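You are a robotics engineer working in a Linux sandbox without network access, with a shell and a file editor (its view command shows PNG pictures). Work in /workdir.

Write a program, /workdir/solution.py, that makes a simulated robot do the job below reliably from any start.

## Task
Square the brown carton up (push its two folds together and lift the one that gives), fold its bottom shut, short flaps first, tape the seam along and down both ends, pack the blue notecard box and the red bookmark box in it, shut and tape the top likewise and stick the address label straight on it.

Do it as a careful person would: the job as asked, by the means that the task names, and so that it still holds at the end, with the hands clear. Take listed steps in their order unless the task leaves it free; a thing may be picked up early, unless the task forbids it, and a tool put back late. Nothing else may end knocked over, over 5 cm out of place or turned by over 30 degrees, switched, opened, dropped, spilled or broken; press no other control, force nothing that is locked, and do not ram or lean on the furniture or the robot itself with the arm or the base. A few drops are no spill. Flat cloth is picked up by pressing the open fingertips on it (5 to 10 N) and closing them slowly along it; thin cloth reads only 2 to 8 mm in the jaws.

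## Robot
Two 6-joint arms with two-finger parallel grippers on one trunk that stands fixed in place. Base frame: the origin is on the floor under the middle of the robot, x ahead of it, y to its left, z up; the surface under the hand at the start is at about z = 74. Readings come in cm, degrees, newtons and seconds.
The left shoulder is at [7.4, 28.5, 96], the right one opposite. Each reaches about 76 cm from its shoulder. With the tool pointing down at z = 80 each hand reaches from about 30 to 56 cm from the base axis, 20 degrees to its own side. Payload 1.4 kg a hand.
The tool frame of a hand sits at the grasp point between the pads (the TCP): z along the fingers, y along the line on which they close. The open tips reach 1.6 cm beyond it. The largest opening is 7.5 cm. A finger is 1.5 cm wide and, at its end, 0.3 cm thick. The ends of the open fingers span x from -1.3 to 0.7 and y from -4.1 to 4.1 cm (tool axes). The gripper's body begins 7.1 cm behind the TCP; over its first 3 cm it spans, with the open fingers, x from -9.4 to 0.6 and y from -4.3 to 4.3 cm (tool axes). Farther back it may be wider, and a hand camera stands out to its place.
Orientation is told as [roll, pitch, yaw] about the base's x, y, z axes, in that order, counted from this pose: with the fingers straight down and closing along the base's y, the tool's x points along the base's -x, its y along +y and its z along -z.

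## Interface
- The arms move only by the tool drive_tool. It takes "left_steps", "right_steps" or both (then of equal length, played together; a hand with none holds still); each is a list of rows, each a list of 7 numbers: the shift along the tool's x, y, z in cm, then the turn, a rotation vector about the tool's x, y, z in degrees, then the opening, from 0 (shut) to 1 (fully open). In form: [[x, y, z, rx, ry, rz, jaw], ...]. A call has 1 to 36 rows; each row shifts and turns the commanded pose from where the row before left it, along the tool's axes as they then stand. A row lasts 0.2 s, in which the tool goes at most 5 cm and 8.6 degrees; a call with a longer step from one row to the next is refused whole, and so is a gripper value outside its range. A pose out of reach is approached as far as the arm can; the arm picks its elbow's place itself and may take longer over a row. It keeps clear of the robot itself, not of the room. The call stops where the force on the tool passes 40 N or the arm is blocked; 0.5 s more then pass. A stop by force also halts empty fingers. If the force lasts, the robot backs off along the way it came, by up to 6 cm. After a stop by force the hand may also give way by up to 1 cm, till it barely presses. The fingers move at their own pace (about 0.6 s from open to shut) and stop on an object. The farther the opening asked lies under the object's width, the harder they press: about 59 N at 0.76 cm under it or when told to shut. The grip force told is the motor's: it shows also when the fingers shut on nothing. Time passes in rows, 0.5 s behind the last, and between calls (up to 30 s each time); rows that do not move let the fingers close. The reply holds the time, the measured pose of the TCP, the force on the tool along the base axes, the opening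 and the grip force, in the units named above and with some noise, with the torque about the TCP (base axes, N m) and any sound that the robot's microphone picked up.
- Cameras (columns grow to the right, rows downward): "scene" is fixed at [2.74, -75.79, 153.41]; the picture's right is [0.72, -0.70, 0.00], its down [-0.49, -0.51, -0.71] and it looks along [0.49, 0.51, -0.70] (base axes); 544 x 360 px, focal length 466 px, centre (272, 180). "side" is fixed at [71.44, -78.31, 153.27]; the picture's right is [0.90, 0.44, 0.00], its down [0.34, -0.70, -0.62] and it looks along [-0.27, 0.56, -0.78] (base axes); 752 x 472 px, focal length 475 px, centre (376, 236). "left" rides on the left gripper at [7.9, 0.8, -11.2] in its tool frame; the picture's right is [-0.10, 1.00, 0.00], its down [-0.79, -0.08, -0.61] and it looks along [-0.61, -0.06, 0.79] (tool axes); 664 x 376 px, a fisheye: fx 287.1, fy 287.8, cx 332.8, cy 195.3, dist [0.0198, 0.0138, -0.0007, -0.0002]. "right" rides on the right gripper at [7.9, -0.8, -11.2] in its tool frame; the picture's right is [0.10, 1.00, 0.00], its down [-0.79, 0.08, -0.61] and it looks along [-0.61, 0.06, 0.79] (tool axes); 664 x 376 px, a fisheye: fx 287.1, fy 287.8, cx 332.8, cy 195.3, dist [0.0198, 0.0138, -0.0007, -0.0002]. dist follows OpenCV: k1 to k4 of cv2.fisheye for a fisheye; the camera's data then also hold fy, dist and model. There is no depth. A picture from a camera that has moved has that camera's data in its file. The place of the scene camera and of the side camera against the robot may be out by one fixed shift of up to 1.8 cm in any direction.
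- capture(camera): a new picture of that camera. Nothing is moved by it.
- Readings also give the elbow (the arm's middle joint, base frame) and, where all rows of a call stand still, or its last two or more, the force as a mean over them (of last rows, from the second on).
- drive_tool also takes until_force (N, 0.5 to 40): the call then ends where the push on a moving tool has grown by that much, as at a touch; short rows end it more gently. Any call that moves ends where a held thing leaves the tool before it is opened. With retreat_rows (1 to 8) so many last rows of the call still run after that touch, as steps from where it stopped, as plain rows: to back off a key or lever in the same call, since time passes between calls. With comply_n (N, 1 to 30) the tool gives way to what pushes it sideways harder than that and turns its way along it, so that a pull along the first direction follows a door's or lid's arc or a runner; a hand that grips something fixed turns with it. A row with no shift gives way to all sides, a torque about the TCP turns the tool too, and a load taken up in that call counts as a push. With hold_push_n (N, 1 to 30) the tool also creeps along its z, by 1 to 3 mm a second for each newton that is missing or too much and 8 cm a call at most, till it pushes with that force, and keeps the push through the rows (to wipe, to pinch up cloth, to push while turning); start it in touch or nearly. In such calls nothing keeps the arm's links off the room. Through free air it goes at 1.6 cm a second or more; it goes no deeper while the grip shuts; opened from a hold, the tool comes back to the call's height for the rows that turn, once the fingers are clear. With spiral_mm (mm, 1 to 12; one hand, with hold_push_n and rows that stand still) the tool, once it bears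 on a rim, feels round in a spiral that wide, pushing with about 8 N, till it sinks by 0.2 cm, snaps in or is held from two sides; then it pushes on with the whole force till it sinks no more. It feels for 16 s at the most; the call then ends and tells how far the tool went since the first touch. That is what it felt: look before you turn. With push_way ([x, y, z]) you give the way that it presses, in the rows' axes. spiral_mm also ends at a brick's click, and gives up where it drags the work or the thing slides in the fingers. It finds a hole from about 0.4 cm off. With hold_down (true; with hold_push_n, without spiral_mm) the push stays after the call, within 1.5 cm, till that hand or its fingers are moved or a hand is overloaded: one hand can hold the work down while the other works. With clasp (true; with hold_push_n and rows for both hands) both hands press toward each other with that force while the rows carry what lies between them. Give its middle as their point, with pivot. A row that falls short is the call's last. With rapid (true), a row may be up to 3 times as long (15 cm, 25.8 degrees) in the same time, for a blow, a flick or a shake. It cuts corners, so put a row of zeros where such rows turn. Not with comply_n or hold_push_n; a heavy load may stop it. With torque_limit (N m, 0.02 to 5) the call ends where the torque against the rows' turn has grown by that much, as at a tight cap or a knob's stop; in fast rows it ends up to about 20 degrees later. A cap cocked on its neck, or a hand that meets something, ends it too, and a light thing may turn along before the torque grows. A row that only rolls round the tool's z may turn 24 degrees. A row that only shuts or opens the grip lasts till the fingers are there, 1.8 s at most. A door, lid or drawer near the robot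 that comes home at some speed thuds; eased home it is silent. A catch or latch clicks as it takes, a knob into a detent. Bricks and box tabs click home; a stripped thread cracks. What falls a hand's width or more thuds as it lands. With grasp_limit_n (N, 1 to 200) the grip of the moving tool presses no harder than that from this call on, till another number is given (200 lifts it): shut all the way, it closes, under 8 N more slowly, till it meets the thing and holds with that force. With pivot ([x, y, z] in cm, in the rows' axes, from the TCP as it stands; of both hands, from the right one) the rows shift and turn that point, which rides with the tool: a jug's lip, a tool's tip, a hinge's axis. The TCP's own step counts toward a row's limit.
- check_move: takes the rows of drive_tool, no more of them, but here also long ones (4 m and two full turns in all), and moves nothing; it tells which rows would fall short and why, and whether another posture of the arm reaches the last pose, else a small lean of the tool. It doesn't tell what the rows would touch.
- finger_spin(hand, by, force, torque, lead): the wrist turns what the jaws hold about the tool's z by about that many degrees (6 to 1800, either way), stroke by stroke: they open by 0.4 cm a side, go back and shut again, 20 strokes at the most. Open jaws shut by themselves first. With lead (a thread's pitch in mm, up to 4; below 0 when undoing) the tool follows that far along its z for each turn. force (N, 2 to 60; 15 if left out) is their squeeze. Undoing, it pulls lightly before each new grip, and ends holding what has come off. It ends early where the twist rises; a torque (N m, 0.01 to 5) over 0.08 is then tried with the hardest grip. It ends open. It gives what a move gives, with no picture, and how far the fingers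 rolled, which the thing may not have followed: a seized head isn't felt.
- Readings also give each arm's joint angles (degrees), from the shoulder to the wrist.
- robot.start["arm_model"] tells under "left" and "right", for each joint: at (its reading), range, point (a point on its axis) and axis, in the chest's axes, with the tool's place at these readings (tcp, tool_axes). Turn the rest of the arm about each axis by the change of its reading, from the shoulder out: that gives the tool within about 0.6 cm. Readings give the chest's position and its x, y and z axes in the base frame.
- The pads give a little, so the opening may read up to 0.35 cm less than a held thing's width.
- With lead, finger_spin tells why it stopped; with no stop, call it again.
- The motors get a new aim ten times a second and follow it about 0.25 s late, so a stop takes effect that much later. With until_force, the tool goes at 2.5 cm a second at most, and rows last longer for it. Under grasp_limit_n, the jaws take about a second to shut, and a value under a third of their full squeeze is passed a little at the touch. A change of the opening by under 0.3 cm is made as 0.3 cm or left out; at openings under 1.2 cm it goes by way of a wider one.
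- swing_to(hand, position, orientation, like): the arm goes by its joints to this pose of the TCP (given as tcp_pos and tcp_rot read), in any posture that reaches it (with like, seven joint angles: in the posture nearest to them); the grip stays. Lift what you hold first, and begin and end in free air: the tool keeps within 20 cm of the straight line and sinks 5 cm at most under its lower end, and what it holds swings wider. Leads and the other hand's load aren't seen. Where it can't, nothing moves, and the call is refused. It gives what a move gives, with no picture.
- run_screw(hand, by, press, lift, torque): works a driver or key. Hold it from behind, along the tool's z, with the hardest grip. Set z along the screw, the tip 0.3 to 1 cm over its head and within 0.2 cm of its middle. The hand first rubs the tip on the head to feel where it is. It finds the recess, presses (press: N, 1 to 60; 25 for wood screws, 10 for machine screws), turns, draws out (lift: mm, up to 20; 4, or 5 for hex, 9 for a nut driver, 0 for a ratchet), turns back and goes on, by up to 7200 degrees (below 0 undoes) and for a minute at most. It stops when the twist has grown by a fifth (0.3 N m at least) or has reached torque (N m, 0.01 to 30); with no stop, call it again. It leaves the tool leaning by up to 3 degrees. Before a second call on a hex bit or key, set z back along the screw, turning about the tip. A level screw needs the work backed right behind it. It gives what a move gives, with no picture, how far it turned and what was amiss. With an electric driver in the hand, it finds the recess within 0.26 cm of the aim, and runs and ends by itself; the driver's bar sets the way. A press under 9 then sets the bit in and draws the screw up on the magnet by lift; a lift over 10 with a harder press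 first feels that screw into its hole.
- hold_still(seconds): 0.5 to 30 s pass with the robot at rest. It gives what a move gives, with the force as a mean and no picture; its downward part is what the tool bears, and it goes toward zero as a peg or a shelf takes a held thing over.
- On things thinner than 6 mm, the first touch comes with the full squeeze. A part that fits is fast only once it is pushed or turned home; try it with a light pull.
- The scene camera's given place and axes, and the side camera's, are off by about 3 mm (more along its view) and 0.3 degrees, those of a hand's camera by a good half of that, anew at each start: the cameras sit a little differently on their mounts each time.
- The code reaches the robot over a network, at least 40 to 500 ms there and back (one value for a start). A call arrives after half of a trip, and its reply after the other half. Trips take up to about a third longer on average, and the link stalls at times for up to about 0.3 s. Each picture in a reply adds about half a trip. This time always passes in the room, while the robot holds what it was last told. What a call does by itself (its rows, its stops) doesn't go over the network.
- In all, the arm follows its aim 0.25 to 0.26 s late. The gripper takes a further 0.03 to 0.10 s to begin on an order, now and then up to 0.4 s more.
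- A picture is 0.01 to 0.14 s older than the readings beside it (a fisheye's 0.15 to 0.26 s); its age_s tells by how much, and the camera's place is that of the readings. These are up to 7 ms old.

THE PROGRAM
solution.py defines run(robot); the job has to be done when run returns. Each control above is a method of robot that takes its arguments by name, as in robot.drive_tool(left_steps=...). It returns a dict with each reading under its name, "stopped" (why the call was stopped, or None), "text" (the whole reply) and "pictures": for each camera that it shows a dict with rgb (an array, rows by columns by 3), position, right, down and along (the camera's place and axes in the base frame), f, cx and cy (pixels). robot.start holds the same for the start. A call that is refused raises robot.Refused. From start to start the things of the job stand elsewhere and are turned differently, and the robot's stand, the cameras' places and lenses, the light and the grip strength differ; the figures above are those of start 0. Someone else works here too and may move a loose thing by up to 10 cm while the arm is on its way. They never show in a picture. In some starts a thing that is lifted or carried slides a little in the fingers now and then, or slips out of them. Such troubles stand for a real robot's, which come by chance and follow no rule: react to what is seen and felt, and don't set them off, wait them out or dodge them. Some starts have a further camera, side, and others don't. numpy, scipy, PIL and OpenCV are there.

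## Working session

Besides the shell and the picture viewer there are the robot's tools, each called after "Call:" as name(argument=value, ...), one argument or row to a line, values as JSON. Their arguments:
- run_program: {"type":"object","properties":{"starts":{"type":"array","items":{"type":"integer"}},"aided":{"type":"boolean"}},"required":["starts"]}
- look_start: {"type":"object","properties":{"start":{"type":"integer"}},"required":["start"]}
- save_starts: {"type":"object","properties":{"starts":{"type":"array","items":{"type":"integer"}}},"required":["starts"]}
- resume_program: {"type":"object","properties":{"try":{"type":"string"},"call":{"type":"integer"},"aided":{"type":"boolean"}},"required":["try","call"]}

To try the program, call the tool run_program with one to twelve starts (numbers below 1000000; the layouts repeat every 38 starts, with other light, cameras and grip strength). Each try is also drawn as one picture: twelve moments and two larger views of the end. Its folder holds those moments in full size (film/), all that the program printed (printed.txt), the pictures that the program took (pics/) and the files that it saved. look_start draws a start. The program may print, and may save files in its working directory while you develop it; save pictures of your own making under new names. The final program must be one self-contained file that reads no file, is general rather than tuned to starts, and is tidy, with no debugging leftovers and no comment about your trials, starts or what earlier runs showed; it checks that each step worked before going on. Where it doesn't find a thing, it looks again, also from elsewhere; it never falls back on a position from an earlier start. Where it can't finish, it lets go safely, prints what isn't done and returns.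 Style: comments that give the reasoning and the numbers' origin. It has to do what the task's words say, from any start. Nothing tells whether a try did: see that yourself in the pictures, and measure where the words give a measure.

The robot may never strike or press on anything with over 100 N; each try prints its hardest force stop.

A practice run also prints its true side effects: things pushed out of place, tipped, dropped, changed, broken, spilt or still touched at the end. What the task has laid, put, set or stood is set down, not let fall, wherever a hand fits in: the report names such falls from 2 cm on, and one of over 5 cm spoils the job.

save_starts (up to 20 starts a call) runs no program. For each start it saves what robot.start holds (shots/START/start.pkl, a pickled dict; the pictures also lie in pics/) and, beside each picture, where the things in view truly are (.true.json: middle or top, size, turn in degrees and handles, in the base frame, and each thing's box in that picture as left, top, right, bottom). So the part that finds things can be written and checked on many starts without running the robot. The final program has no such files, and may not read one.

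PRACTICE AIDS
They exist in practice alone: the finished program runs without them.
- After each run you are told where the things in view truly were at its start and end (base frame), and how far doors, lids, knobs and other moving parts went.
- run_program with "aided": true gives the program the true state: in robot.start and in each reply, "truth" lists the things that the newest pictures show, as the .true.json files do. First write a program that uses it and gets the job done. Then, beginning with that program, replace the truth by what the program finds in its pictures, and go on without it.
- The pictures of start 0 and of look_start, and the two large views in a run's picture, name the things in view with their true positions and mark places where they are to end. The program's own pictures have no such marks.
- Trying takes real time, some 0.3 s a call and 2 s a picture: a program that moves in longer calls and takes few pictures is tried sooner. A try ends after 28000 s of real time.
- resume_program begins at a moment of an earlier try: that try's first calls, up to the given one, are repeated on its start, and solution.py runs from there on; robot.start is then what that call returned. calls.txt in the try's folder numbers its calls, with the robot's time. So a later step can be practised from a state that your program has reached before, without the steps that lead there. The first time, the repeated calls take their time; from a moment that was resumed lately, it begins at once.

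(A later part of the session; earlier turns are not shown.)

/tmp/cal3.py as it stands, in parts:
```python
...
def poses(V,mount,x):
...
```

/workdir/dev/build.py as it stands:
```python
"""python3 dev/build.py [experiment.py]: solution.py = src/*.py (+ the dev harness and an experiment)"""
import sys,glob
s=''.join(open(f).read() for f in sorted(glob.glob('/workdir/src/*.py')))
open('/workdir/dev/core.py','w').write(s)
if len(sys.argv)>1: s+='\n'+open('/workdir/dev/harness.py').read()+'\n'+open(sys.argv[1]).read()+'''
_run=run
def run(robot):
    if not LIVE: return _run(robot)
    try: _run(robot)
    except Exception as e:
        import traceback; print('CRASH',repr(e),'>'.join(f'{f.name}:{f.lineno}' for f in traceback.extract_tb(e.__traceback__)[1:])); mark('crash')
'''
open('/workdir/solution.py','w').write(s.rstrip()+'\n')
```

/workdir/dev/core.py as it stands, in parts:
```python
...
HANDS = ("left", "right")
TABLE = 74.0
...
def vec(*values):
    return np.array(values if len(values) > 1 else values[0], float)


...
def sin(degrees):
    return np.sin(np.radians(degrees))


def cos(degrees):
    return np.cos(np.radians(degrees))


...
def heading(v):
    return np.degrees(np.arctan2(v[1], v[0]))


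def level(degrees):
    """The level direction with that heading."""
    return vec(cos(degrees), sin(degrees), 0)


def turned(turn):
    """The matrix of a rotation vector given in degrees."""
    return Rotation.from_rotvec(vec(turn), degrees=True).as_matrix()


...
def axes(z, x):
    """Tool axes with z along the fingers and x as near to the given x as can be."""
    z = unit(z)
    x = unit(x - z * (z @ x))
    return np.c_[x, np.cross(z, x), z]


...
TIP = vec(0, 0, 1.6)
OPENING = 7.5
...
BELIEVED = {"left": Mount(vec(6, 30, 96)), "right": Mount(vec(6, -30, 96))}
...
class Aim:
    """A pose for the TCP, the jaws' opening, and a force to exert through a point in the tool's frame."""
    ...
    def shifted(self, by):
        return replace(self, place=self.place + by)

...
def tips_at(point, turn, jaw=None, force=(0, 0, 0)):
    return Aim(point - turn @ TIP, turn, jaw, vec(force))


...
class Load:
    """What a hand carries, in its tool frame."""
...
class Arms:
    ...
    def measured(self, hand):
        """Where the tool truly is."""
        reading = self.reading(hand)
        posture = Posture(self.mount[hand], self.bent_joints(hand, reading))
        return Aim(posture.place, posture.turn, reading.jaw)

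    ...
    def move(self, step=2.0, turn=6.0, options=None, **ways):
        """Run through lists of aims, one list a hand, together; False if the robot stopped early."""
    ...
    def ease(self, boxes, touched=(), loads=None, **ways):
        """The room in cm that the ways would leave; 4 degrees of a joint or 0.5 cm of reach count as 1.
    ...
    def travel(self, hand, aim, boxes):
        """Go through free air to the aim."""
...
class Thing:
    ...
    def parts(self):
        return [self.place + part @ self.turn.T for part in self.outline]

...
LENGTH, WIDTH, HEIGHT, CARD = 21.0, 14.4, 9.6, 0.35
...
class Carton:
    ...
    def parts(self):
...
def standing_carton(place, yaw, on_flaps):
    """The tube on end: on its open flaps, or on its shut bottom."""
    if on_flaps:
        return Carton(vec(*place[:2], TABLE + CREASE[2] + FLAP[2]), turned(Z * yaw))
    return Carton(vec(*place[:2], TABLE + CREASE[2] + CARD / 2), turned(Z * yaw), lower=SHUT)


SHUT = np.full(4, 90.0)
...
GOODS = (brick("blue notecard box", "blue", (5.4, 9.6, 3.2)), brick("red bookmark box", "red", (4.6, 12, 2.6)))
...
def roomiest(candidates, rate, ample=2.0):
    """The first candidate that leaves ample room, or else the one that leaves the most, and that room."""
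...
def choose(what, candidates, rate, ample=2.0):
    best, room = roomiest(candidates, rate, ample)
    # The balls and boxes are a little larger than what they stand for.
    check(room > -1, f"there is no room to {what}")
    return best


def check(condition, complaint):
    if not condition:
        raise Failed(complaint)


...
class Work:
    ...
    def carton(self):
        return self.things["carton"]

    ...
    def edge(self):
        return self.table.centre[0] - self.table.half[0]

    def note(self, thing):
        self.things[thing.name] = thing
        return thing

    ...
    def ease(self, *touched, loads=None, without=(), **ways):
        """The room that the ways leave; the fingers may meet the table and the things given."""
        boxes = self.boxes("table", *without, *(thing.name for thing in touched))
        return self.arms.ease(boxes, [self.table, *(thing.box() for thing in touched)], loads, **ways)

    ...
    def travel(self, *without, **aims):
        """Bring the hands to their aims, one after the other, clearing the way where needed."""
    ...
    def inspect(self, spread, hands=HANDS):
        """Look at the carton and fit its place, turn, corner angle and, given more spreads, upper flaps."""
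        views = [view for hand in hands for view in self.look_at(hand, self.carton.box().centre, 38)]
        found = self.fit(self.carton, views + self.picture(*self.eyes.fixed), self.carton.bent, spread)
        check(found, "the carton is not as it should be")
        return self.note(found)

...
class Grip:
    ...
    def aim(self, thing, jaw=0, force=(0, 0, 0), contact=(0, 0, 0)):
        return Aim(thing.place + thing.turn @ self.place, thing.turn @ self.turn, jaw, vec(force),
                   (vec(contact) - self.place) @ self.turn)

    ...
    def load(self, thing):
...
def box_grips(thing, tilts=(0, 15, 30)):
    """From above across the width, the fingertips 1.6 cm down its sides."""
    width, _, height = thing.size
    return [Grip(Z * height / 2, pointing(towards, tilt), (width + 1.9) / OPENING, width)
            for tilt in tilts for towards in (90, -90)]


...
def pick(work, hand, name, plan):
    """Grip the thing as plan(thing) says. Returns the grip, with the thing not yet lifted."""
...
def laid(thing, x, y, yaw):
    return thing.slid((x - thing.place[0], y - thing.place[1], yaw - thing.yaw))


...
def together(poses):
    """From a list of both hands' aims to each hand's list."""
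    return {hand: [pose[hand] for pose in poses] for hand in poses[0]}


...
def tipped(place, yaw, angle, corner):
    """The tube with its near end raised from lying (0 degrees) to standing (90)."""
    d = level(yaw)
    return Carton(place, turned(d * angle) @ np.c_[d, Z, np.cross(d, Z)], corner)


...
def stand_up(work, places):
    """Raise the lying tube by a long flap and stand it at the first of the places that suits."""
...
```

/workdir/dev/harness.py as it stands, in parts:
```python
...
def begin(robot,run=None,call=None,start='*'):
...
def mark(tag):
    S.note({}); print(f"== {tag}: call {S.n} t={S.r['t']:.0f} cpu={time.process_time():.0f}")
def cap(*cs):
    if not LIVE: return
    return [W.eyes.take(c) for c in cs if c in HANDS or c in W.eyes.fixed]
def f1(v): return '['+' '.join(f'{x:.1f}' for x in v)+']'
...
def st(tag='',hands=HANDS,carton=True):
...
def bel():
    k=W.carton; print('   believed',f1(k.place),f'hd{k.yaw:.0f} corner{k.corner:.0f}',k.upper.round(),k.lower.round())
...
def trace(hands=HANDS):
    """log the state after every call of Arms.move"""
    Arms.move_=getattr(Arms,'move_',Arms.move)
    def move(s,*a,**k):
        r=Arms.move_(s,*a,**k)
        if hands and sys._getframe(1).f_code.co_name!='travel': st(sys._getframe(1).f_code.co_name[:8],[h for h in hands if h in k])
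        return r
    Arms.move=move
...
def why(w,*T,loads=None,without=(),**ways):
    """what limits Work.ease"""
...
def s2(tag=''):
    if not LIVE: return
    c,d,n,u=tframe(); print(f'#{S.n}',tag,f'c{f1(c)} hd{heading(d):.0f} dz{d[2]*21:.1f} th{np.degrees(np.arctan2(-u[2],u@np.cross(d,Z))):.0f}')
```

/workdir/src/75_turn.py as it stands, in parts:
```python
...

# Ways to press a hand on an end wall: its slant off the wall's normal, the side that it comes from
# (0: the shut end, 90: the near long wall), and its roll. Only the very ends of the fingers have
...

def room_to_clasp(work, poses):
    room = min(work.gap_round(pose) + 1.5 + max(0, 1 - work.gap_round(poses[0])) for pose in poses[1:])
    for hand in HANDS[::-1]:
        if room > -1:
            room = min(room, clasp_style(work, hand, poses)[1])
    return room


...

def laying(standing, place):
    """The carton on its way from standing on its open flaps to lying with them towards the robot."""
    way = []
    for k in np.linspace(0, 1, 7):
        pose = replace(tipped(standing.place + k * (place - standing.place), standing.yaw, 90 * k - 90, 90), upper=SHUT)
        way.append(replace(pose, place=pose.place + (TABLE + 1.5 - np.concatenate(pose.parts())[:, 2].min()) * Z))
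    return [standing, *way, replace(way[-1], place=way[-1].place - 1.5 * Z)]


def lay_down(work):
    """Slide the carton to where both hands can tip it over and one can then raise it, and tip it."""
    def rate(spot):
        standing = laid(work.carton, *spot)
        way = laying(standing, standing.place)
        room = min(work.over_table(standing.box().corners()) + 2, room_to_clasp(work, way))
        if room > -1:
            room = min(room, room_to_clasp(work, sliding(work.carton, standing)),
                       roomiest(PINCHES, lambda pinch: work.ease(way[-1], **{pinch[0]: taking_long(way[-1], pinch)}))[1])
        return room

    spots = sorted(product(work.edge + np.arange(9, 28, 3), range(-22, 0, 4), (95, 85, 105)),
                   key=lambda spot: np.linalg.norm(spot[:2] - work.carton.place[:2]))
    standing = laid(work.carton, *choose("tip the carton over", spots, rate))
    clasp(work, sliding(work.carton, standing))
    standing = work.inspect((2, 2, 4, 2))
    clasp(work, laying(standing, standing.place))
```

```bash
cd /workdir; ./lg 76 | tail -22; cat runs/072_start17/log.txt | cut -c1-200 | tail -20
```

```text
--- 076_start5
(35, 60, 0, 0.7, 8, 0, 0)  | -0.7(0.5) -0.6(0.2) | -2.6(1.5) -2.1(1.0) | -4.7(3.0) -5.3(2.4) hd92
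(35, 60, 0, 0, 8, 0, 0)  | -1.4(0.4) -0.1(0) | -2.7(1.4) -2.0(0.9) | -3.2(2.9) -5.3(2.4) hd93
(35, 60, 0, 0, 8, 4.5, 0)  | -1.5(0.4) 0.1(0) | -2.1(1.4) -1.8(0.9) | -3.7(2.9) -5.2(2.4) hd94
(35, 60, 0, 0, 8, -4.5, 0)  | -0.9(0.5) -0.1(-0.1) | -2.0(1.5) -1.8(0.8) | -3.7(3.0) -4.8(2.3) hd94
(35, 60, 0, 0, 8, 0, -2)  | -1.6(0.4) -0.1(0.0) | -2.9(1.4) -1.8(0.9) | -4.0(2.9) -5.0(2.4) hd95
(35, 60, 0, 0, 8, 0, 3.5)  | -1.2(0.3) -0.2(0.1) | -2.1(1.3) -2.1(1.1) | -3.3(2.8) -5.2(2.5) hd96
(35, 60, 0, 0, 16, 4.5, 0)  | -1.0(0.3) 0.4(0) | -1.9(1.2) -1.1(0.8) | -2.4(2.8) -4.0(2.3) hd96
(35, 60, 0, 0.13, 8, 4.5, 0)  | -1.7(0.3) 0.9(-0.1) | -2.9(1.3) -1.1(0.8) | -4.1(2.8) -4.0(2.3) hd98
(25, 50, 0, 0, 8, 4.5, 0)  | -1.4(0.4) 1.1(-0.2) | -2.6(1.4) -1.2(0.8) | -4.4(2.9) -4.4(2.2) hd99
>skip 15 50 0 4.5 0 rJ4=103@0:-3.7 rb10-tape gu@0:-0.6
(45, 60, 0, 0, 8, 4.5, 0)  | -0.3(0) -0.1(0.1) | -0.3(0.1) -0.2(0.2) | -1.1(0.2) -0.2(0.2) hd100
(45, 50, 90, 0, 8, 0, 0)  | -2.3(0.5) 0.5(0.1) | -4.0(1.5) -2.0(1.0) | -6.0(2.6) -2.0(1.1) hd102
(45, 50, 90, 0, 8, 4.5, 0)  | -2.0(0.4) 1.0(0.1) | -3.4(1.3) -1.1(0.7) | -5.3(2.3) -1.6(0.9) hd103
(35, 50, 90, 0, 8, 4.5, 0)  | -1.6(0.4) 1.0(0.1) | -2.5(1.2) 0.1(0.3) | -2.5(1.6) 0.2(0.2) hd104
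>skip 25 50 90 4.5 0 rJ4=92@0:-0.9 lb17-trunk@0:1.6
>skip 55 60 90 4.5 0 lb17-trunk@0:-1.2 rJ5=62@0:6.5
(40, 50, 45, 0, 8, 4.5, 0)  | -0.2(0.2) 0.7(0.1) | -2.9(1.1) 0.8(0) | -2.6(1.4) -0.2(0.3) hd106
offset [-0.4 -0.1 0.0]
== survey: call 56 t=143 cpu=13
== cleared: call 84 t=207 cpu=14
CRASH Failed('the flat carton does not come to where it can be squared up') run:2094>square:1928>bring_flat:1527
== crash: call 150 t=382 cpu=58
```

```bash
cd /workdir; python3 - <<'E'
import re
s=open('src/75_turn.py').read()
a=s.index('# Ways to press a hand on an end wall'); b=s.index('def room_to_clasp')
s=s[:a]+'''# Ways to set a hand against an end wall: its slant off the wall's normal, the side that it comes
# from (0: the shut end, 90: the near long wall), and its roll.
CLASPS = list(product((45, 35), (75, 60, 90), (90, 270)))


def clasping(carton, hand, style, force=0.0, off=0.0):
    """Only the pads have much friction, so the open jaws straddle the corner and one pad's edge presses."""
    (slant, around, roll), (d, n, u) = style, carton.turn.T
    out, whence = d if hand == "left" else -d, u * cos(around) + n * sin(around)
    turn = axes(-out * cos(slant) - whence * sin(slant), whence) @ turned(Z * roll)
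    pad = -np.sign(whence @ turn[:, 1]) * OPENING / 2 * Y
    point = carton.place + 4 * n + out * ((LENGTH + CARD) / 2 + off)
    return replace(tips_at(point - turn @ pad, turn, 1, -force * out), contact=TIP + pad)


def clasp_style(work, hand, poses):
    def rate(style):
        way = [clasping(pose, hand, style) for pose in poses]
        ends = [clasping(pose, hand, style, off=2.5) for pose in (poses[0], poses[-1])]
        return min(work.ease(without=["carton"], **{hand: way + ends}), work.ease(poses[0], **{hand: way[0]}))

    return roomiest(CLASPS, rate)


'''+s[b:]
open('src/75_turn.py','w').write(s)
E
cat > x/e.py <<'E'
def run(robot):
    w=begin(robot,73,268,5); c0=w.carton
    for slant in (30,40,50):
      for spot in ((38,-12,90),(38,-6,90),(42,-12,90),(45.5,-13.7,90),(42,-12,105),(42,-14,115),(42,-14,126),(42,-8,126)):
        s=laid(c0,*spot); way=laying(s,s.place); o=''
        for h in HANDS:
            best=[]
            for a in (45,60,75,90,105):
              for r in (90,270):
                st_=(slant,a,r)
                ws=[clasping(p,h,st_) for p in way]
                best.append((w.ease(without=['carton'],**{h:ws}),a,r,ws))
            b=max(best,key=lambda x:x[0]); o+=f' | {b[0]:.1f} a{b[1]} r{b[2]} '+why(w,without=['carton'],**{h:b[3]})
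        print(slant,spot,o)
E
python3 dev/build.py x/e.py; python3 dev/mock.py 5 -v 2>&1 | tail -30
```

```text
30 (38, -12, 90)  | 3.8 a60 r90 lb17-trunk@0:3.8 lb19-label f@8:4.4 | 1.5 a75 r270 rJ4=82@7:1.5 rb17-trunk@2:3.9
30 (38, -6, 90)  | 3.0 a60 r90 lJ3=163@0:3.0 lb19-label@8:3.4 | 1.0 a60 r270 rJ4=84@7:1.0 rb17-trunk@0:3.8
30 (42, -12, 90)  | 3.5 a60 r90 lb19-label f@8:3.5 lb19-label@8:4.9 | -5.1 a75 r270 rJ4=88@7:-0.1 rb9-trunk@0:6.9
30 (45.5, -13.7, 90)  | 2.9 a75 r90 lJ4=-76@0:2.9 lb19-label f@8:6.0 | -8.5 a75 r270 rJ4=102@7:-3.5 rb17~table@0:6.8
30 (42, -12, 105)  | 2.9 a60 r90 lb17-trunk@1:2.9 lb19-label f@8:4.5 | -9.8 a90 r90 rJ6=137@7:-4.8 rb10~table@0:-0.5
30 (42, -14, 115)  | 0.6 a75 r90 lb17-trunk@2:0.6 lJ4=-76@0:2.9 | -10.8 a90 r90 rJ4=111@1:-5.8 rb10~table@0:-0.6
30 (42, -14, 126)  | -1.2 a75 r90 lb17-trunk@2:-1.2 lJ4=-67@0:5.2 | -17.1 a90 r90 rJ4=136@7:-12.1 rb11-tape gu@0:-1.7
30 (42, -8, 126)  | -1.2 a75 r90 lb17-trunk@2:-1.2 lJ4=-77@0:2.9 | -13.9 a90 r90 rJ4=124@7:-8.9 rb10~table@0:-0.6
40 (38, -12, 90)  | 2.4 a60 r90 lb17-trunk@0:2.4 lJ3=153@0:5.5 | -5.7 a75 r270 rJ3=178@0:-0.7 rb17-trunk@2:2.5
40 (38, -6, 90)  | 2.4 a60 r90 lb17-trunk@1:2.4 lJ3=162@0:3.1 | 0.6 a60 r270 rJ4=86@7:0.6 rb17-trunk@0:2.4
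40 (42, -12, 90)  | 3.3 a60 r90 lJ4=71@7:4.2 lb19-label f@8:4.9 | 0.8 a75 r270 rJ4=85@7:0.8 rb9-trunk@0:4.8
40 (45.5, -13.7, 90)  | 3.8 a75 r90 lJ4=-73@0:3.8 lb9-trunk@0:6.7 | -7.4 a75 r270 rJ4=98@7:-2.4 rb9-trunk@0:6.9
40 (42, -12, 105)  | 2.2 a45 r90 lb17-trunk@0:2.2 lb19-label f@8:2.8 | -8.2 a90 r270 rJ4=-101@0:-3.2 rb17~table@0:3.8
40 (42, -14, 115)  | 0.2 a45 r90 lb17-trunk@0:0.2 lb19-label f@8:5.8 | -9.2 a90 r90 rJ6=135@7:-4.2 rb10~table@0:-0.5
40 (42, -14, 126)  | 0.5 a45 r270 lb13-trunk@0:0.5 lJ6=112@1:1.4 | -12.1 a90 r90 rJ4=116@1:-7.1 rb10~table@0:-0.6
40 (42, -8, 126)  | 0.5 a45 r270 lb13-trunk@0:0.5 lJ6=115@1:0.8 | -11.0 a90 r90 rJ4=112@1:-6.0 rb10~table@0:-0.6
50 (38, -12, 90)  | 1.4 a75 r90 lb17-trunk@2:1.4 lJ4=-75@0:3.3 | -6.7 a60 r270 rJ4=95@7:-1.7 rb17-trunk@1:1.2
50 (38, -6, 90)  | 1.4 a75 r90 lb17-trunk@2:1.4 lJ4=-82@0:1.5 | -5.1 a60 r270 rJ4=89@7:-0.1 rb17-trunk@0:1.2
50 (42, -12, 90)  | 3.9 a75 r90 lJ4=-72@0:3.9 lb9-trunk@0:4.4 | 0.1 a75 r270 rJ3=174@0:0.1 rb9-trunk@0:4.1
50 (45.5, -13.7, 90)  | -5.3 a75 r90 lJ3=14@7:-0.3 lb9-trunk@0:6.3 | -7.0 a75 r270 rJ4=96@7:-2.0 rb9-trunk@0:5.5
50 (42, -12, 105)  | 2.0 a45 r90 lb17-trunk@0:2.0 lb19-label f@8:3.4 | -11.1 a90 r270 rJ4=-112@0:-6.1 rb9-trunk@0:1.7
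50 (42, -14, 115)  | 0.4 a45 r90 lb17-trunk@0:0.4 lb19-label f@8:5.7 | -8.9 a90 r270 rJ4=103@7:-3.9 rb17~table@0:3.8
50 (42, -14, 126)  | 1.7 a45 r270 lb13-trunk@0:1.7 lJ6=102@1:4.0 | -9.7 a90 r90 rJ4=107@1:-4.7 rb10~table@0:-0.5
50 (42, -8, 126)  | 1.7 a45 r270 lb13-trunk@0:1.7 lJ6=105@1:3.3 | -11.2 a90 r270 rJ4=113@7:-6.2 rb17~table@0:3.8
5 ok 0c 0r 0p 1s
```

```bash
cd /workdir; cat > x/e.py <<'E'
def run(robot):
    w=begin(robot,73,268,5); c0=w.carton
    for lag in (0,25):
     for yaw in (70,80,90,100):
      print('lag',lag,'yaw',yaw)
      for y in (-18,-12,-6):
        o=''
        for x in (36,39,42,45,48):
          s=laid(c0,x,y,yaw); way=laying(s,s.place); o+=' |'
          for h in HANDS:
            best=[]
            for sl,a,r in product((30,40,50),(45,60,75,90),(90,270)):
                ws=[clasping(p,h,(sl,a+lag*k,r)) for p,k in zip(way,(0,0,0,0,0,0,.4,1,1))]
                best.append((w.arms.ease([],[w.table],**{h:ws}),sl,a,r))
            b=max(best); o+=f' {b[0]:4.1f} {b[1]}/{b[2]}/{b[3]//90}'
        print(y,o)
E
python3 dev/build.py x/e.py; python3 dev/mock.py 5 -v 2>&1 | tail -40
```

```text
lag 0 yaw 70
-18  |  0.5 30/75/1 -5.0 30/45/3 | -5.3 40/75/1 -1.4 30/60/3 | -5.3 30/90/1  1.1 30/60/3 | -5.3 50/90/1  1.2 30/60/3 | -5.3 50/90/1  1.2 30/75/3
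-12  |  2.7 30/75/1 -1.4 50/45/3 | -6.5 30/75/1 -1.4 50/45/3 | -6.2 30/90/1  1.5 30/45/3 | -5.3 30/90/1  1.5 50/60/3 | -5.3 40/90/1  2.9 30/60/3
-6  |  0.8 30/75/1 -1.4 50/45/3 | -8.6 50/75/1 -1.4 50/45/3 | -7.2 30/90/1  1.5 30/45/3 | -6.7 30/90/1  3.6 30/45/3 | -6.2 40/90/1  5.0 30/45/3
lag 0 yaw 80
-18  |  5.7 30/60/1 -1.5 30/75/3 |  3.0 30/75/1  1.5 30/75/3 |  2.0 30/75/1  1.2 30/75/3 | -5.1 30/90/1  1.0 40/75/3 | -5.3 50/90/1 -5.7 50/75/3
-12  |  5.6 30/60/1 -5.2 30/60/3 |  2.3 40/75/1  1.0 30/60/3 |  2.9 30/75/1  0.9 30/60/3 | -5.3 40/75/1  1.7 30/75/3 | -5.3 40/75/1  2.6 30/75/3
-6  |  2.7 30/60/1 -1.4 50/45/3 |  2.0 50/75/1  1.3 30/45/3 |  2.7 30/75/1  1.7 50/60/3 | -6.3 30/75/1  3.4 30/60/3 | -6.5 30/90/1  1.9 50/75/3
lag 0 yaw 90
-18  |  1.8 30/60/1  0.5 40/75/3 |  4.8 30/60/1 -5.0 50/75/3 |  6.5 30/60/1 -5.9 50/75/3 |  3.8 30/75/1 -5.8 30/90/3 |  3.1 30/75/1 -7.8 30/90/3
-12  |  1.8 30/60/1  1.3 30/75/3 |  4.8 30/60/1  1.2 30/75/3 |  6.1 30/60/1  0.8 40/75/3 |  4.0 30/60/1 -5.9 50/75/3 |  3.4 30/75/1 -8.3 30/90/3
-6  |  1.8 30/60/1  1.1 30/60/3 |  3.6 30/60/1  0.6 30/75/3 |  5.1 30/60/1  2.1 30/75/3 |  3.5 30/60/1  1.9 30/75/3 |  2.7 30/75/1 -5.7 30/75/3
lag 0 yaw 100
-18  | -1.4 50/45/1 -5.3 50/90/3 |  1.5 30/75/1 -7.4 50/75/3 |  4.4 30/60/1 -8.4 30/90/1 |  7.4 30/60/1 -8.7 40/90/3 |  7.4 30/60/1 -9.7 30/90/1
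-12  | -1.4 50/45/1 -5.2 40/75/3 |  1.4 30/60/1 -5.7 50/75/3 |  4.4 30/60/1 -6.0 30/90/3 |  6.6 30/60/1 -8.4 30/90/3 |  6.7 30/60/1 -9.0 50/90/3
-6  | -1.4 50/45/1  1.1 30/75/3 |  1.4 30/60/1  0.5 50/75/3 |  4.3 30/45/1 -6.8 50/75/3 |  5.6 40/60/1 -8.0 30/90/3 |  6.2 30/60/1 -8.0 40/90/3
lag 25 yaw 70
-18  |  6.4 30/60/1 -1.4 50/45/3 |  5.2 50/75/1 -1.4 50/45/3 |  4.6 30/75/1  1.5 30/45/3 |  1.2 30/90/1  3.3 30/45/3 |  2.4 30/90/1  3.9 30/60/3
-12  |  6.6 30/60/1 -1.4 50/45/3 |  4.2 30/75/1 -1.4 50/45/3 |  5.4 30/75/1  1.5 30/45/3 |  1.4 30/75/1  4.0 50/45/3 |  1.3 30/90/1  5.4 40/45/3
-6  |  4.2 40/60/1 -1.4 50/45/3 |  5.0 30/75/1 -1.4 50/45/3 |  5.7 30/75/1  1.5 30/45/3 |  4.1 50/75/1  4.1 40/45/3 |  0.5 30/90/1  6.0 50/45/3
lag 25 yaw 80
-18  |  5.7 30/60/1 -1.4 50/45/3 |  8.1 30/60/1  1.5 30/75/3 |  7.5 30/60/1  2.9 40/60/3 |  5.3 40/75/1  3.4 40/60/3 |  4.9 30/75/1  4.3 30/75/3
-12  |  5.6 30/45/1 -1.4 50/45/3 |  7.1 30/60/1  1.3 30/45/3 |  7.4 30/60/1  2.9 30/45/3 |  4.7 50/75/1  3.9 30/60/3 |  5.2 40/75/1  5.5 30/60/3
-6  |  5.6 30/45/1 -1.4 50/45/3 |  5.7 30/60/1  1.3 30/45/3 |  7.1 30/60/1  4.2 30/45/3 |  4.9 30/60/1  5.8 30/45/3 |  5.1 30/75/1  5.1 30/45/3
lag 25 yaw 90
-18  |  1.8 30/60/1  0.5 40/75/3 |  4.8 30/60/1  2.8 40/75/3 |  7.6 30/45/1  3.5 40/75/3 |  8.3 30/60/1  3.9 40/75/3 |  7.9 30/60/1  4.3 50/75/3
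-12  |  1.8 30/60/1  1.8 30/60/3 |  4.8 30/60/1  2.8 40/60/3 |  7.0 30/45/1  3.3 30/75/3 |  8.5 40/60/1  3.7 30/75/3 |  8.1 30/60/1  4.8 40/75/3
-6  |  1.8 30/60/1  1.7 30/45/3 |  4.7 30/45/1  2.7 30/60/3 |  6.6 30/45/1  4.4 30/60/3 |  6.8 50/60/1  4.8 40/60/3 |  7.9 40/60/1  4.3 30/75/3
lag 25 yaw 100
-18  | -1.4 50/45/1  2.7 50/75/3 |  1.5 30/75/1  3.5 50/75/3 |  4.4 30/60/1  3.2 50/75/3 |  7.4 30/60/1  2.2 50/75/3 |  9.3 40/60/1  0.6 50/75/3
-12  | -1.4 50/45/1  2.5 40/75/3 |  1.4 30/60/1  3.3 40/75/3 |  4.4 30/60/1  3.6 40/75/3 |  7.3 30/45/1  4.3 50/75/3 |  9.3 40/60/1  3.1 50/75/3
-6  | -1.4 50/45/1  3.0 40/60/3 |  1.4 30/60/1  3.4 50/60/3 |  4.3 30/45/1  3.5 40/75/3 |  7.0 30/45/1  5.3 40/75/3 |  8.6 40/45/1  5.0 50/75/3
5 ok 0c 0r 0p 8s
```

```bash
cd /workdir; python3 - <<'E'
s=open('src/75_turn.py').read()
s=s.replace('''CLASPS = list(product((45, 35), (75, 60, 90), (90, 270)))
''','''CLASPS = list(product((40, 50, 30), (60, 75, 45), (90, 270)))
# The wrists follow the tipping carton only this far. The table then turns it on between the pads.
FOLLOWED = 60
''')
s=s.replace('''    out, whence = d if hand == "left" else -d, u * cos(around) + n * sin(around)
''','''    around += max(0, np.degrees(np.arccos(min(1, u[2]))) - FOLLOWED)
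    out, whence = d if hand == "left" else -d, u * cos(around) + n * sin(around)
''')
a=s.index('def laying'); b=s.index('def lay_down')
s=s[:a]+'''def laying(standing):
    """The carton on its way from standing on its open flaps to lying with them towards the robot.

    It is turned in the air, set on the far flap's edge, and laid over that edge.
    """
    way = [standing]
    for angle, away, clear in ((0, 0, 1.5), (15, 0, 1.5), (30, -1, 1.5), (45, -2, 1.5), (FOLLOWED, -3, 0.5),
                               (70, -1, 0), (80, 1, 0), (90, 3, -0.2)):
        pose = tipped(standing.place + away * level(standing.yaw - 90), standing.yaw, angle - 90, 90)
        way.append(replace(pose, upper=SHUT,
                           place=pose.place + (TABLE + clear - np.concatenate(replace(pose, upper=SHUT).parts())[:, 2].min()) * Z))
    return way


'''+s[b:]
s=s.replace('laying(standing, standing.place)','laying(standing)')
open('src/75_turn.py','w').write(s)
E
cat > x/e.py <<'E'
def tip(w):
    A=w.arms; c=w.carton
    poses=laying(c); styles={h:clasp_style(w,h,poses) for h in HANDS}; print(styles); styles={h:s[0] for h,s in styles.items()}
    both=lambda k,*how:{h:clasping(k,h,styles[h],*how) for h in HANDS}
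    w.travel(**both(poses[0],0,2.5))
    A.move(step=1,**together([both(poses[0],f) for f in(0,8)])); st('on')
    for p in poses[1:]:
        A.move(step=1,turn=3,**both(p,8)); st(f1(p.place))
    A.move(step=1,**together([both(poses[-1]),both(poses[-1],0,2.5)])); w.note(poses[-1]); s2('down')
def run(robot):
    w=begin(robot,78,277,8); A=w.arms; s2(); bel()
    tip(w)
    w.inspect((2,2,4,2)); bel(); s2(); mark('lying')
    stand_up(w,[standing_carton((38,-6),100,False)]); s2(); w.inspect((2,2,4,2)); bel(); s2(); mark('upright')
E
python3 dev/build.py x/e.py; python3 dev/mock.py 8 -v 2>&1 | cut -c1-150| tail -18
```

```text
   believed [38.7 -9.1 86.2] hd92 corner92 [90. 90. 90. 90.] [0. 0. 0. 0.]
{'left': ((40, 60, 90), np.float64(2.3489225891606664)), 'right': ((40, 60, 270), np.float64(2.356918657225414))}
#282 on c[38.8 -9.2 86.1] hd92 dz0.00 th90 sh89 B:90,90,90,90 T:1,0,1,0 L e[-1.3 -3.0 3.3] F[-0.0 0.0 0.0] w7.5 R e[-2.3 2.1 0.8] F[0.0 0.0 -0.0] w7.5
#283 [38.7 -9.1 87.7] c[38.8 -9.2 86.1] hd92 dz0.00 th90 sh89 B:90,90,90,90 T:1,0,1,0 L e[-1.4 -2.9 3.2] F[0.0 -0.0 -0.0] w7.5 R e[-2.3 2.1 0.8] F[0.0
#284 [38.7 -9.1 89.2] c[38.8 -9.2 86.1] hd92 dz0.00 th90 sh89 B:90,90,90,90 T:1,0,1,0 L e[-1.0 -2.7 3.2] F[0.0 -0.0 -0.0] w7.5 R e[-1.9 2.2 1.2] F[0.0
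#285 [37.7 -9.1 89.8] c[38.8 -9.2 86.1] hd92 dz0.00 th90 sh89 B:90,90,90,90 T:1,0,1,0 L e[-0.6 -2.5 3.0] F[0.0 -0.0 -0.0] w7.5 R e[-1.5 2.2 1.6] F[0.0
#286 [36.7 -9.1 89.3] c[38.8 -9.2 86.1] hd92 dz0.00 th90 sh89 B:90,90,90,90 T:1,0,1,0 L e[-0.3 -2.3 2.6] F[-0.0 0.0 0.0] w7.5 R e[-1.0 2.2 1.8] F[0.0 
#287 [35.7 -9.2 87.0] c[38.8 -9.2 86.1] hd92 dz0.00 th90 sh89 B:90,90,90,90 T:1,0,1,0 L e[-0.1 -2.1 2.2] F[-0.0 0.0 -0.0] w7.5 R e[-0.5 2.2 1.8] F[0.0
#288 [37.7 -9.1 85.1] c[38.8 -9.2 86.1] hd92 dz0.00 th90 sh89 B:90,90,90,90 T:1,0,1,0 L e[-0.2 -2.2 2.1] F[-0.0 0.0 -0.0] w7.5 R e[-0.6 2.4 1.8] F[0.0
#289 [39.7 -9.0 83.4] c[38.8 -9.2 86.1] hd92 dz0.00 th90 sh89 B:90,90,90,90 T:1,0,1,0 L e[-0.3 -2.3 2.1] F[-0.0 0.0 -0.0] w7.5 R e[-0.6 2.6 1.8] F[-0.
#290 [41.7 -9.0 81.2] c[38.8 -9.2 86.1] hd92 dz0.00 th90 sh89 B:90,90,90,90 T:1,0,1,0 L e[-0.5 -2.5 2.1] F[-0.0 0.0 -0.0] w7.5 R e[-0.6 2.7 1.8] F[-0.
   believed [41.7 -9.0 81.2] hd92 corner90 [90. 90. 90. 90.] [0. 0. 0. 0.]
== lying: call 293 t=602 cpu=3
   believed [38.0 -6.0 79.0] hd100 corner90 [0. 0. 0. 0.] [90. 90. 90. 90.]
== upright: call 303 t=612 cpu=3
8 ok 26c 273r 8p 3s
```

Call:
resume_program(
  try="078_start8",
  call=277,
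  aided=true,
)

```text
start 8: the program ran to its end; ended at 667 s after 40 calls; force stops 0; side effects: none; picture: runs/079_start8/film.png
truly, at the start (base frame, cm): brown carton middle [41.9, -12.1, 74.2], turned -96.0 degrees; blue notecard box middle [35.6, 11.3, 75.6], turned -56.0 degrees; brown carton inside top [37.7, -11.6, 81.6], turned -96.0 degrees; red bookmark box middle [38.7, 27.1, 75.3], turned -160.0 degrees; address label middle [57.9, 4.0, 81.5], turned -74.0 degrees; brown carton front bottom flap middle [33.5, -11.1, 74.2], turned to 0.0 degrees (shut 90.0, open 0.0); brown carton left bottom flap middle [34.2, -7.9, 74.8], turned to 0.0 degrees (shut 90.0, open 0.0); brown carton back bottom flap middle [31.8, -25.5, 75.1], turned to 0.0 degrees (shut 90.0, open 0.0); brown carton left wall middle [42.3, -8.8, 74.8], turned to 2.0 degrees (shut 90.0, open 0.0); brown carton back wall middle [40.3, -26.5, 75.1], turned to 178.0 degrees (shut 90.0, open 0.0); brown carton right bottom flap middle [31.9, -28.8, 74.4], turned to -0.0 degrees (shut 90.0, open 0.0); brown carton right wall middle [39.9, -29.7, 74.4], turned to 2.0 degrees (shut 90.0, open 0.0); brown carton left top flap middle [50.4, -9.7, 74.8], turned to 0.0 degrees (shut 90.0, open 0.0); brown carton front top flap middle [50.4, -13.0, 74.2], turned to 0.0 degrees (shut 90.0, open 0.0); brown carton back top flap middle [48.8, -27.4, 75.1], turned to 0.0 degrees (shut 90.0, open 0.0); brown carton right top flap middle [48.0, -30.6, 74.4], turned to -0.0 degrees (shut 90.0, open 0.0)
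truly, at the end (base frame, cm): brown carton middle [44.6, -4.7, 79.0], turned -81.0 degrees; blue notecard box middle [32.8, 15.7, 75.6], turned 0.0 degrees; brown carton inside top [37.3, -5.9, 74.8], turned -81.0 degrees; red bookmark box middle [38.7, 27.1, 75.3], turned -160.0 degrees; address label middle [57.9, 4.0, 81.5], turned -74.0 degrees; brown carton left top flap middle [35.6, 4.4, 87.1], turned to 0.6 degrees (shut 90.0, open 0.0); brown carton back top flap middle [30.1, -7.5, 87.5], turned to 1.2 degrees (shut 90.0, open 0.0); brown carton right top flap middle [39.1, -16.6, 87.1], turned to 0.0 degrees (shut 90.0, open 0.0); brown carton front top flap middle [45.1, -4.6, 87.5], turned to -6.8 degrees (shut 90.0, open 0.0); brown carton left wall middle [35.6, 4.5, 79.0], turned to 88.5 degrees (shut 90.0, open 0.0); brown carton back wall middle [30.0, -7.5, 79.0], turned to 91.5 degrees (shut 90.0, open 0.0); brown carton right wall middle [39.1, -16.6, 79.0], turned to 88.5 degrees (shut 90.0, open 0.0); brown carton left bottom flap middle [36.3, 0.8, 74.6], turned to 89.9 degrees (shut 90.0, open 0.0); brown carton right bottom flap middle [38.4, -13.0, 74.6], turned to 89.9 degrees (shut 90.0, open 0.0); brown carton back bottom flap middle [33.7, -6.9, 74.2], turned to 90.2 degrees (shut 90.0, open 0.0); brown carton front bottom flap middle [41.0, -5.3, 74.2], turned to 90.2 degrees (shut 90.0, open 0.0)
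truly, parts that move: brown carton front bottom flap turns from 90 (shut) to 0 (open) degrees: 0 at the start, 0 to 90.3 on the way, 90.2 at the end; brown carton left bottom flap turns from 90 (shut) to 0 (open) degrees: 0 at the start, 0 to 90 on the way, 89.9 at the end; brown carton back bottom flap turns from 90 (shut) to 0 (open) degrees: 0 at the start, 0 to 90.3 on the way, 90.2 at the end; brown carton left wall turns from 90 (shut) to 0 (open) degrees: 2 at the start, 2 to 88.6 on the way, 88.5 at the end; brown carton back wall turns from 90 (shut) to 0 (open) degrees: 178 at the start, 91.4 to 178 on the way, 91.5 at the end; brown carton right bottom flap turns from 90 (shut) to 0 (open) degrees: -0 at the start, -0 to 90 on the way, 89.9 at the end; brown carton right wall turns from 90 (shut) to 0 (open) degrees: 2 at the start, 2 to 88.6 on the way, 88.5 at the end; brown carton left top flap turns from 90 (shut) to 0 (open) degrees: 0 at the start, 0 to 0.6 on the way, 0.6 at the end
```

```bash
cd /workdir; ./lg 79 | tail -30
```

```text
--- 079_start8
#277  c[38.8 -9.2 86.1] hd92 dz0.0
   believed [38.7 -9.1 86.2] hd92 corner92 [90 90 90 90] [0 0 0 0]
{'left': ((40, 60, 90), (2.3489225891606664)), 'right': ((40, 60, 270), (2.356918657225414))}
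#282 on c[38.9 -9.2 86.1] hd92 sh89 T:1,0,1,0 L e[0 0 0.3] F[2.8 -11.0 -2.0] w7.5 R e[0 -0.1 0] F[1.6 9.9 -1.7] w7.5
#283 [38.7 -9.1 87.7] c[38.5 -9.0 86.9] hd91 dz02 th91 sh89 T:1,0,1,0 L e[-0.2 0.2 -0.5] F[0.1 -8.1 0.8] w7.5 R e[-0.5 0.1 -0.4] F[1.7 9.4 -0.7] w7.5
#284 [38.7 -9.1 89.2] c[38.5 -9.1 88.4] hd91 dz03 th107 sh89 T:1,0,1,0 L e[-0.1 0.2 -0.7] F[-1.0 -6.8 2.1] w7.5 R e[-0.4 0.1 -0.2] F[0.5 8.2 -0.1] w7.5
#285 [37.7 -9.1 89.8] c[37.5 -9.1 89.2] hd92 dz01 th122 sh89 T:1,0,1,0 L e[-0.2 0.2 -0.3] F[0.7 -9.0 -0.2] w7.5 R e[-0.3 0 0] F[0.2 8.3 -0.3] w7.5
#286 [36.7 -9.1 89.3] c[36.4 -9.2 89.0] hd92 th138 sh89 T:1,0,1,0 L e[-0.2 0.1 -0.1] F[0.7 -9.0 -0.4] w7.5 R e[-0.1 0 0] F[-0.1 8.2 0] w7.5
#287 [35.7 -9.2 87.0] c[35.4 -9.2 86.5] hd92 th153 sh89 T:1,0,1,0 L e[-0.3 0.1 -0.3] F[0.5 -8.0 0.7] w7.5 R e[-0.2 0 -0.1] F[-0.2 7.8 0.5] w7.5
#288 [37.7 -9.1 85.1] c[37.5 -9.2 84.9] hd92 th161 sh89 T:1,0,1,2 L e[-0.2 0 0.1] F[0.5 -8.2 -0.2] w7.5 R e[0 -0.1 -0.1] F[-0.3 8.1 0.1] w7.5
#289 [39.7 -9.0 83.4] c[39.4 -9.2 83.2] hd92 th171 sh89 T:1,0,1,2 L e[-0.3 0 0.1] F[0.6 -8.2 -0.1] w7.5 R e[-0.1 -0.1 -0.1] F[-0.3 8.1 0.3] w7.5
#290 [41.7 -9.0 81.2] c[41.4 -9.2 81.6] hd92 th180 sh89 T:1,0,1,1 L e[-0.3 0 0.8] F[0.9 -9.5 -2.0] w7.5 R e[-0.1 -0.1 0.6] F[-0.1 9.4 -2.0] w7.5
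#291 down c[41.4 -9.2 81.6] hd92 dz0 th180
   believed [41.2 -9.3 81.2] hd92 corner91 [90 90 90 90] [0 0 0 0]
#300  c[41.4 -9.2 81.6] hd92 dz0 th180
== lying: call 300 t=634
#308  c[37.5 -5.9 79.0] hd99 dz0 th-90
   believed [37.4 -6.0 79.0] hd98 corner88 [0 0 0 0] [90 90 90 90]
#317  c[37.5 -5.9 79.0] hd99 dz0 th-90
== upright: call 317 t=667
```

```bash
cd /workdir
cat > src/77_pack.py <<'E'


# ---------------------------------------------------------------- packing

def lowering(carton, thing):
    """The left hand's aims from above the flaps to the thing's place beside a long wall.

    From its body to its camera the hand is 19.8 cm long, with 20.6 between the short flaps. So the
    body goes in first, and moves up to its flap before the camera follows. High up, the fingers
    tilt away from the shoulder for reach; low down, they lean out to keep the body off the wall.
    """
    (d, n, _), (width, _, height) = carton.turn.T, thing.size
    side, away = n if thing.name == GOODS[0].name else -n, level(heading(carton.place - BELIEVED["left"].place))
    # The floor is two layers of card.
    place = vec(*carton.place[:2], TABLE + 2 * CARD + height + 0.4)
    return [Aim(place + up * Z + along * d + share * (5.8 - width / 2) * side,
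                turned(np.cross(tilt * away + 8 * share * side, Z)) @ axes(-Z, d), 0)
            for up, along, share, tilt in ((21, 0, 0, 25), (12, 1, 0, 15), (7, 1.2, 0.3, 5), (4.5, 1.2, 0.5, 0),
                                           (2.8, -0.8, 1, 0), (0, -0.8, 1, 0))]


def room_to_pack(work, carton):
    return min(work.ease(without=["carton"], left=lowering(carton, thing)) for thing in GOODS)


def pack(work, name):
    arms = work.arms
    grip = pick(work, "left", name, lambda thing: choose(
        f"take the {name}", box_grips(thing, [0]), partial(ease_of_grip, work, "left", thing)))
    thing, way = work.things[name], lowering(work.carton, work.things[name])
    arms.move(step=1, left=grip.aim(thing).shifted(5 * Z))
    work.travel(name, left=way[0])
    arms.move(step=1.2, left=way)
    check(arms.measured("left").place[2] < way[-1].place[2] + 1, f"the {name} does not go down into the carton")
    arms.load["left"] = Load()
    jaw = (grip.width + 0.8) / OPENING
    arms.grip("left", jaw, grasp_limit_n=200)
    arms.move(step=1.5, left=[replace(aim, jaw=jaw) for aim in way[::-1]])
    del work.things[name]
E
cat > x/e.py <<'E'
def run(robot):
    w=begin(robot,79,317,8); A=w.arms; s2(); bel(); print(room_to_pack(w,w.carton)); trace(['left'])
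    for g in GOODS:
        print(why(w,without=['carton'],left=lowering(w.carton,g)))
        pack(w,g.name); cap('left'); print(S.T[g.name]['centre'],S.T[g.name].get('yaw')); s2()
    w.inspect((2,2,4,2)); bel(); s2(); mark('packed')
E
python3 dev/build.py x/e.py; python3 dev/mock.py 8 -v 2>&1 | cut -c1-150| tail -28
```

```text
   believed [37.4 -6.0 79.0] hd98 corner88 [0. 0. 0. 0.] [90. 90. 90. 90.]
1.8516161149857193
lJ4=78@4:2.6 lb2-trunk@5:10.3
#319 pick c[37.5 -5.9 79.0] hd99 dz0.00 th-90 sh88 B:90,90,90,90 T:1,0,-7,1 L e[-0.0 0.0 -0.0] F[-0.0 -0.0 0.0] w7.3
#320 pick c[37.5 -5.9 79.0] hd99 dz0.00 th-90 sh88 B:90,90,90,90 T:1,0,-7,1 L e[-0.0 0.0 -0.0] F[0.0 -0.0 -0.0] w7.3
#321 grip c[37.5 -5.9 79.0] hd99 dz0.00 th-90 sh88 B:90,90,90,90 T:1,0,-7,1 L e[-0.0 0.0 -0.0] F[-0.0 -0.0 0.0] w0.0
#322 pack c[37.5 -5.9 79.0] hd99 dz0.00 th-90 sh88 B:90,90,90,90 T:1,0,-7,1 L e[0.1 0.0 0.1] F[-0.0 -0.0 -0.0] w0.0
#325 pack c[37.5 -5.9 79.0] hd99 dz0.00 th-90 sh88 B:90,90,90,90 T:1,0,-7,1 L e[0.0 -0.0 0.2] F[-0.0 -0.0 -0.0] w0.0
#326 grip c[37.5 -5.9 79.0] hd99 dz0.00 th-90 sh88 B:90,90,90,90 T:1,0,-7,1 L e[-0.0 0.0 -0.0] F[-0.0 -0.0 -0.0] w6.2
#327 pack c[37.5 -5.9 79.0] hd99 dz0.00 th-90 sh88 B:90,90,90,90 T:1,0,-7,1 L e[-0.0 0.0 -0.0] F[0.0 -0.0 0.0] w6.2
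[32.8, 15.7, 75.6] 0.0
lJ4=68@4:5.0 lb2-trunk@5:10.4
#329 pick c[37.5 -5.9 79.0] hd99 dz0.00 th-90 sh88 B:90,90,90,90 T:1,0,-7,1 L e[-0.0 0.0 -0.0] F[0.0 -0.0 -0.0] w6.5
#330 pick c[37.5 -5.9 79.0] hd99 dz0.00 th-90 sh88 B:90,90,90,90 T:1,0,-7,1 L e[-0.0 0.0 -0.0] F[-0.0 -0.0 0.0] w6.5
#331 grip c[37.5 -5.9 79.0] hd99 dz0.00 th-90 sh88 B:90,90,90,90 T:1,0,-7,1 L e[-0.0 0.0 -0.0] F[-0.0 -0.0 0.0] w0.0
#332 pack c[37.5 -5.9 79.0] hd99 dz0.00 th-90 sh88 B:90,90,90,90 T:1,0,-7,1 L e[0.1 0.0 0.1] F[-0.0 -0.0 0.0] w0.0
#334 pack c[37.5 -5.9 79.0] hd99 dz0.00 th-90 sh88 B:90,90,90,90 T:1,0,-7,1 L e[0.1 -0.0 0.2] F[0.0 0.0 0.0] w0.0
#335 grip c[37.5 -5.9 79.0] hd99 dz0.00 th-90 sh88 B:90,90,90,90 T:1,0,-7,1 L e[-0.0 0.0 -0.0] F[-0.0 0.0 0.0] w5.4
#336 pack c[37.5 -5.9 79.0] hd99 dz0.00 th-90 sh88 B:90,90,90,90 T:1,0,-7,1 L e[-0.0 0.0 -0.0] F[0.0 0.0 0.0] w5.4
[38.7, 27.1, 75.3] -160.0
   believed [37.4 -6.0 79.0] hd98 corner88 [0. 0. 0. 0.] [90. 90. 90. 90.]
== packed: call 338 t=688 cpu=1
8 ok 21c 215r 10p 1s take the blue notecard box=1.2/0s
```

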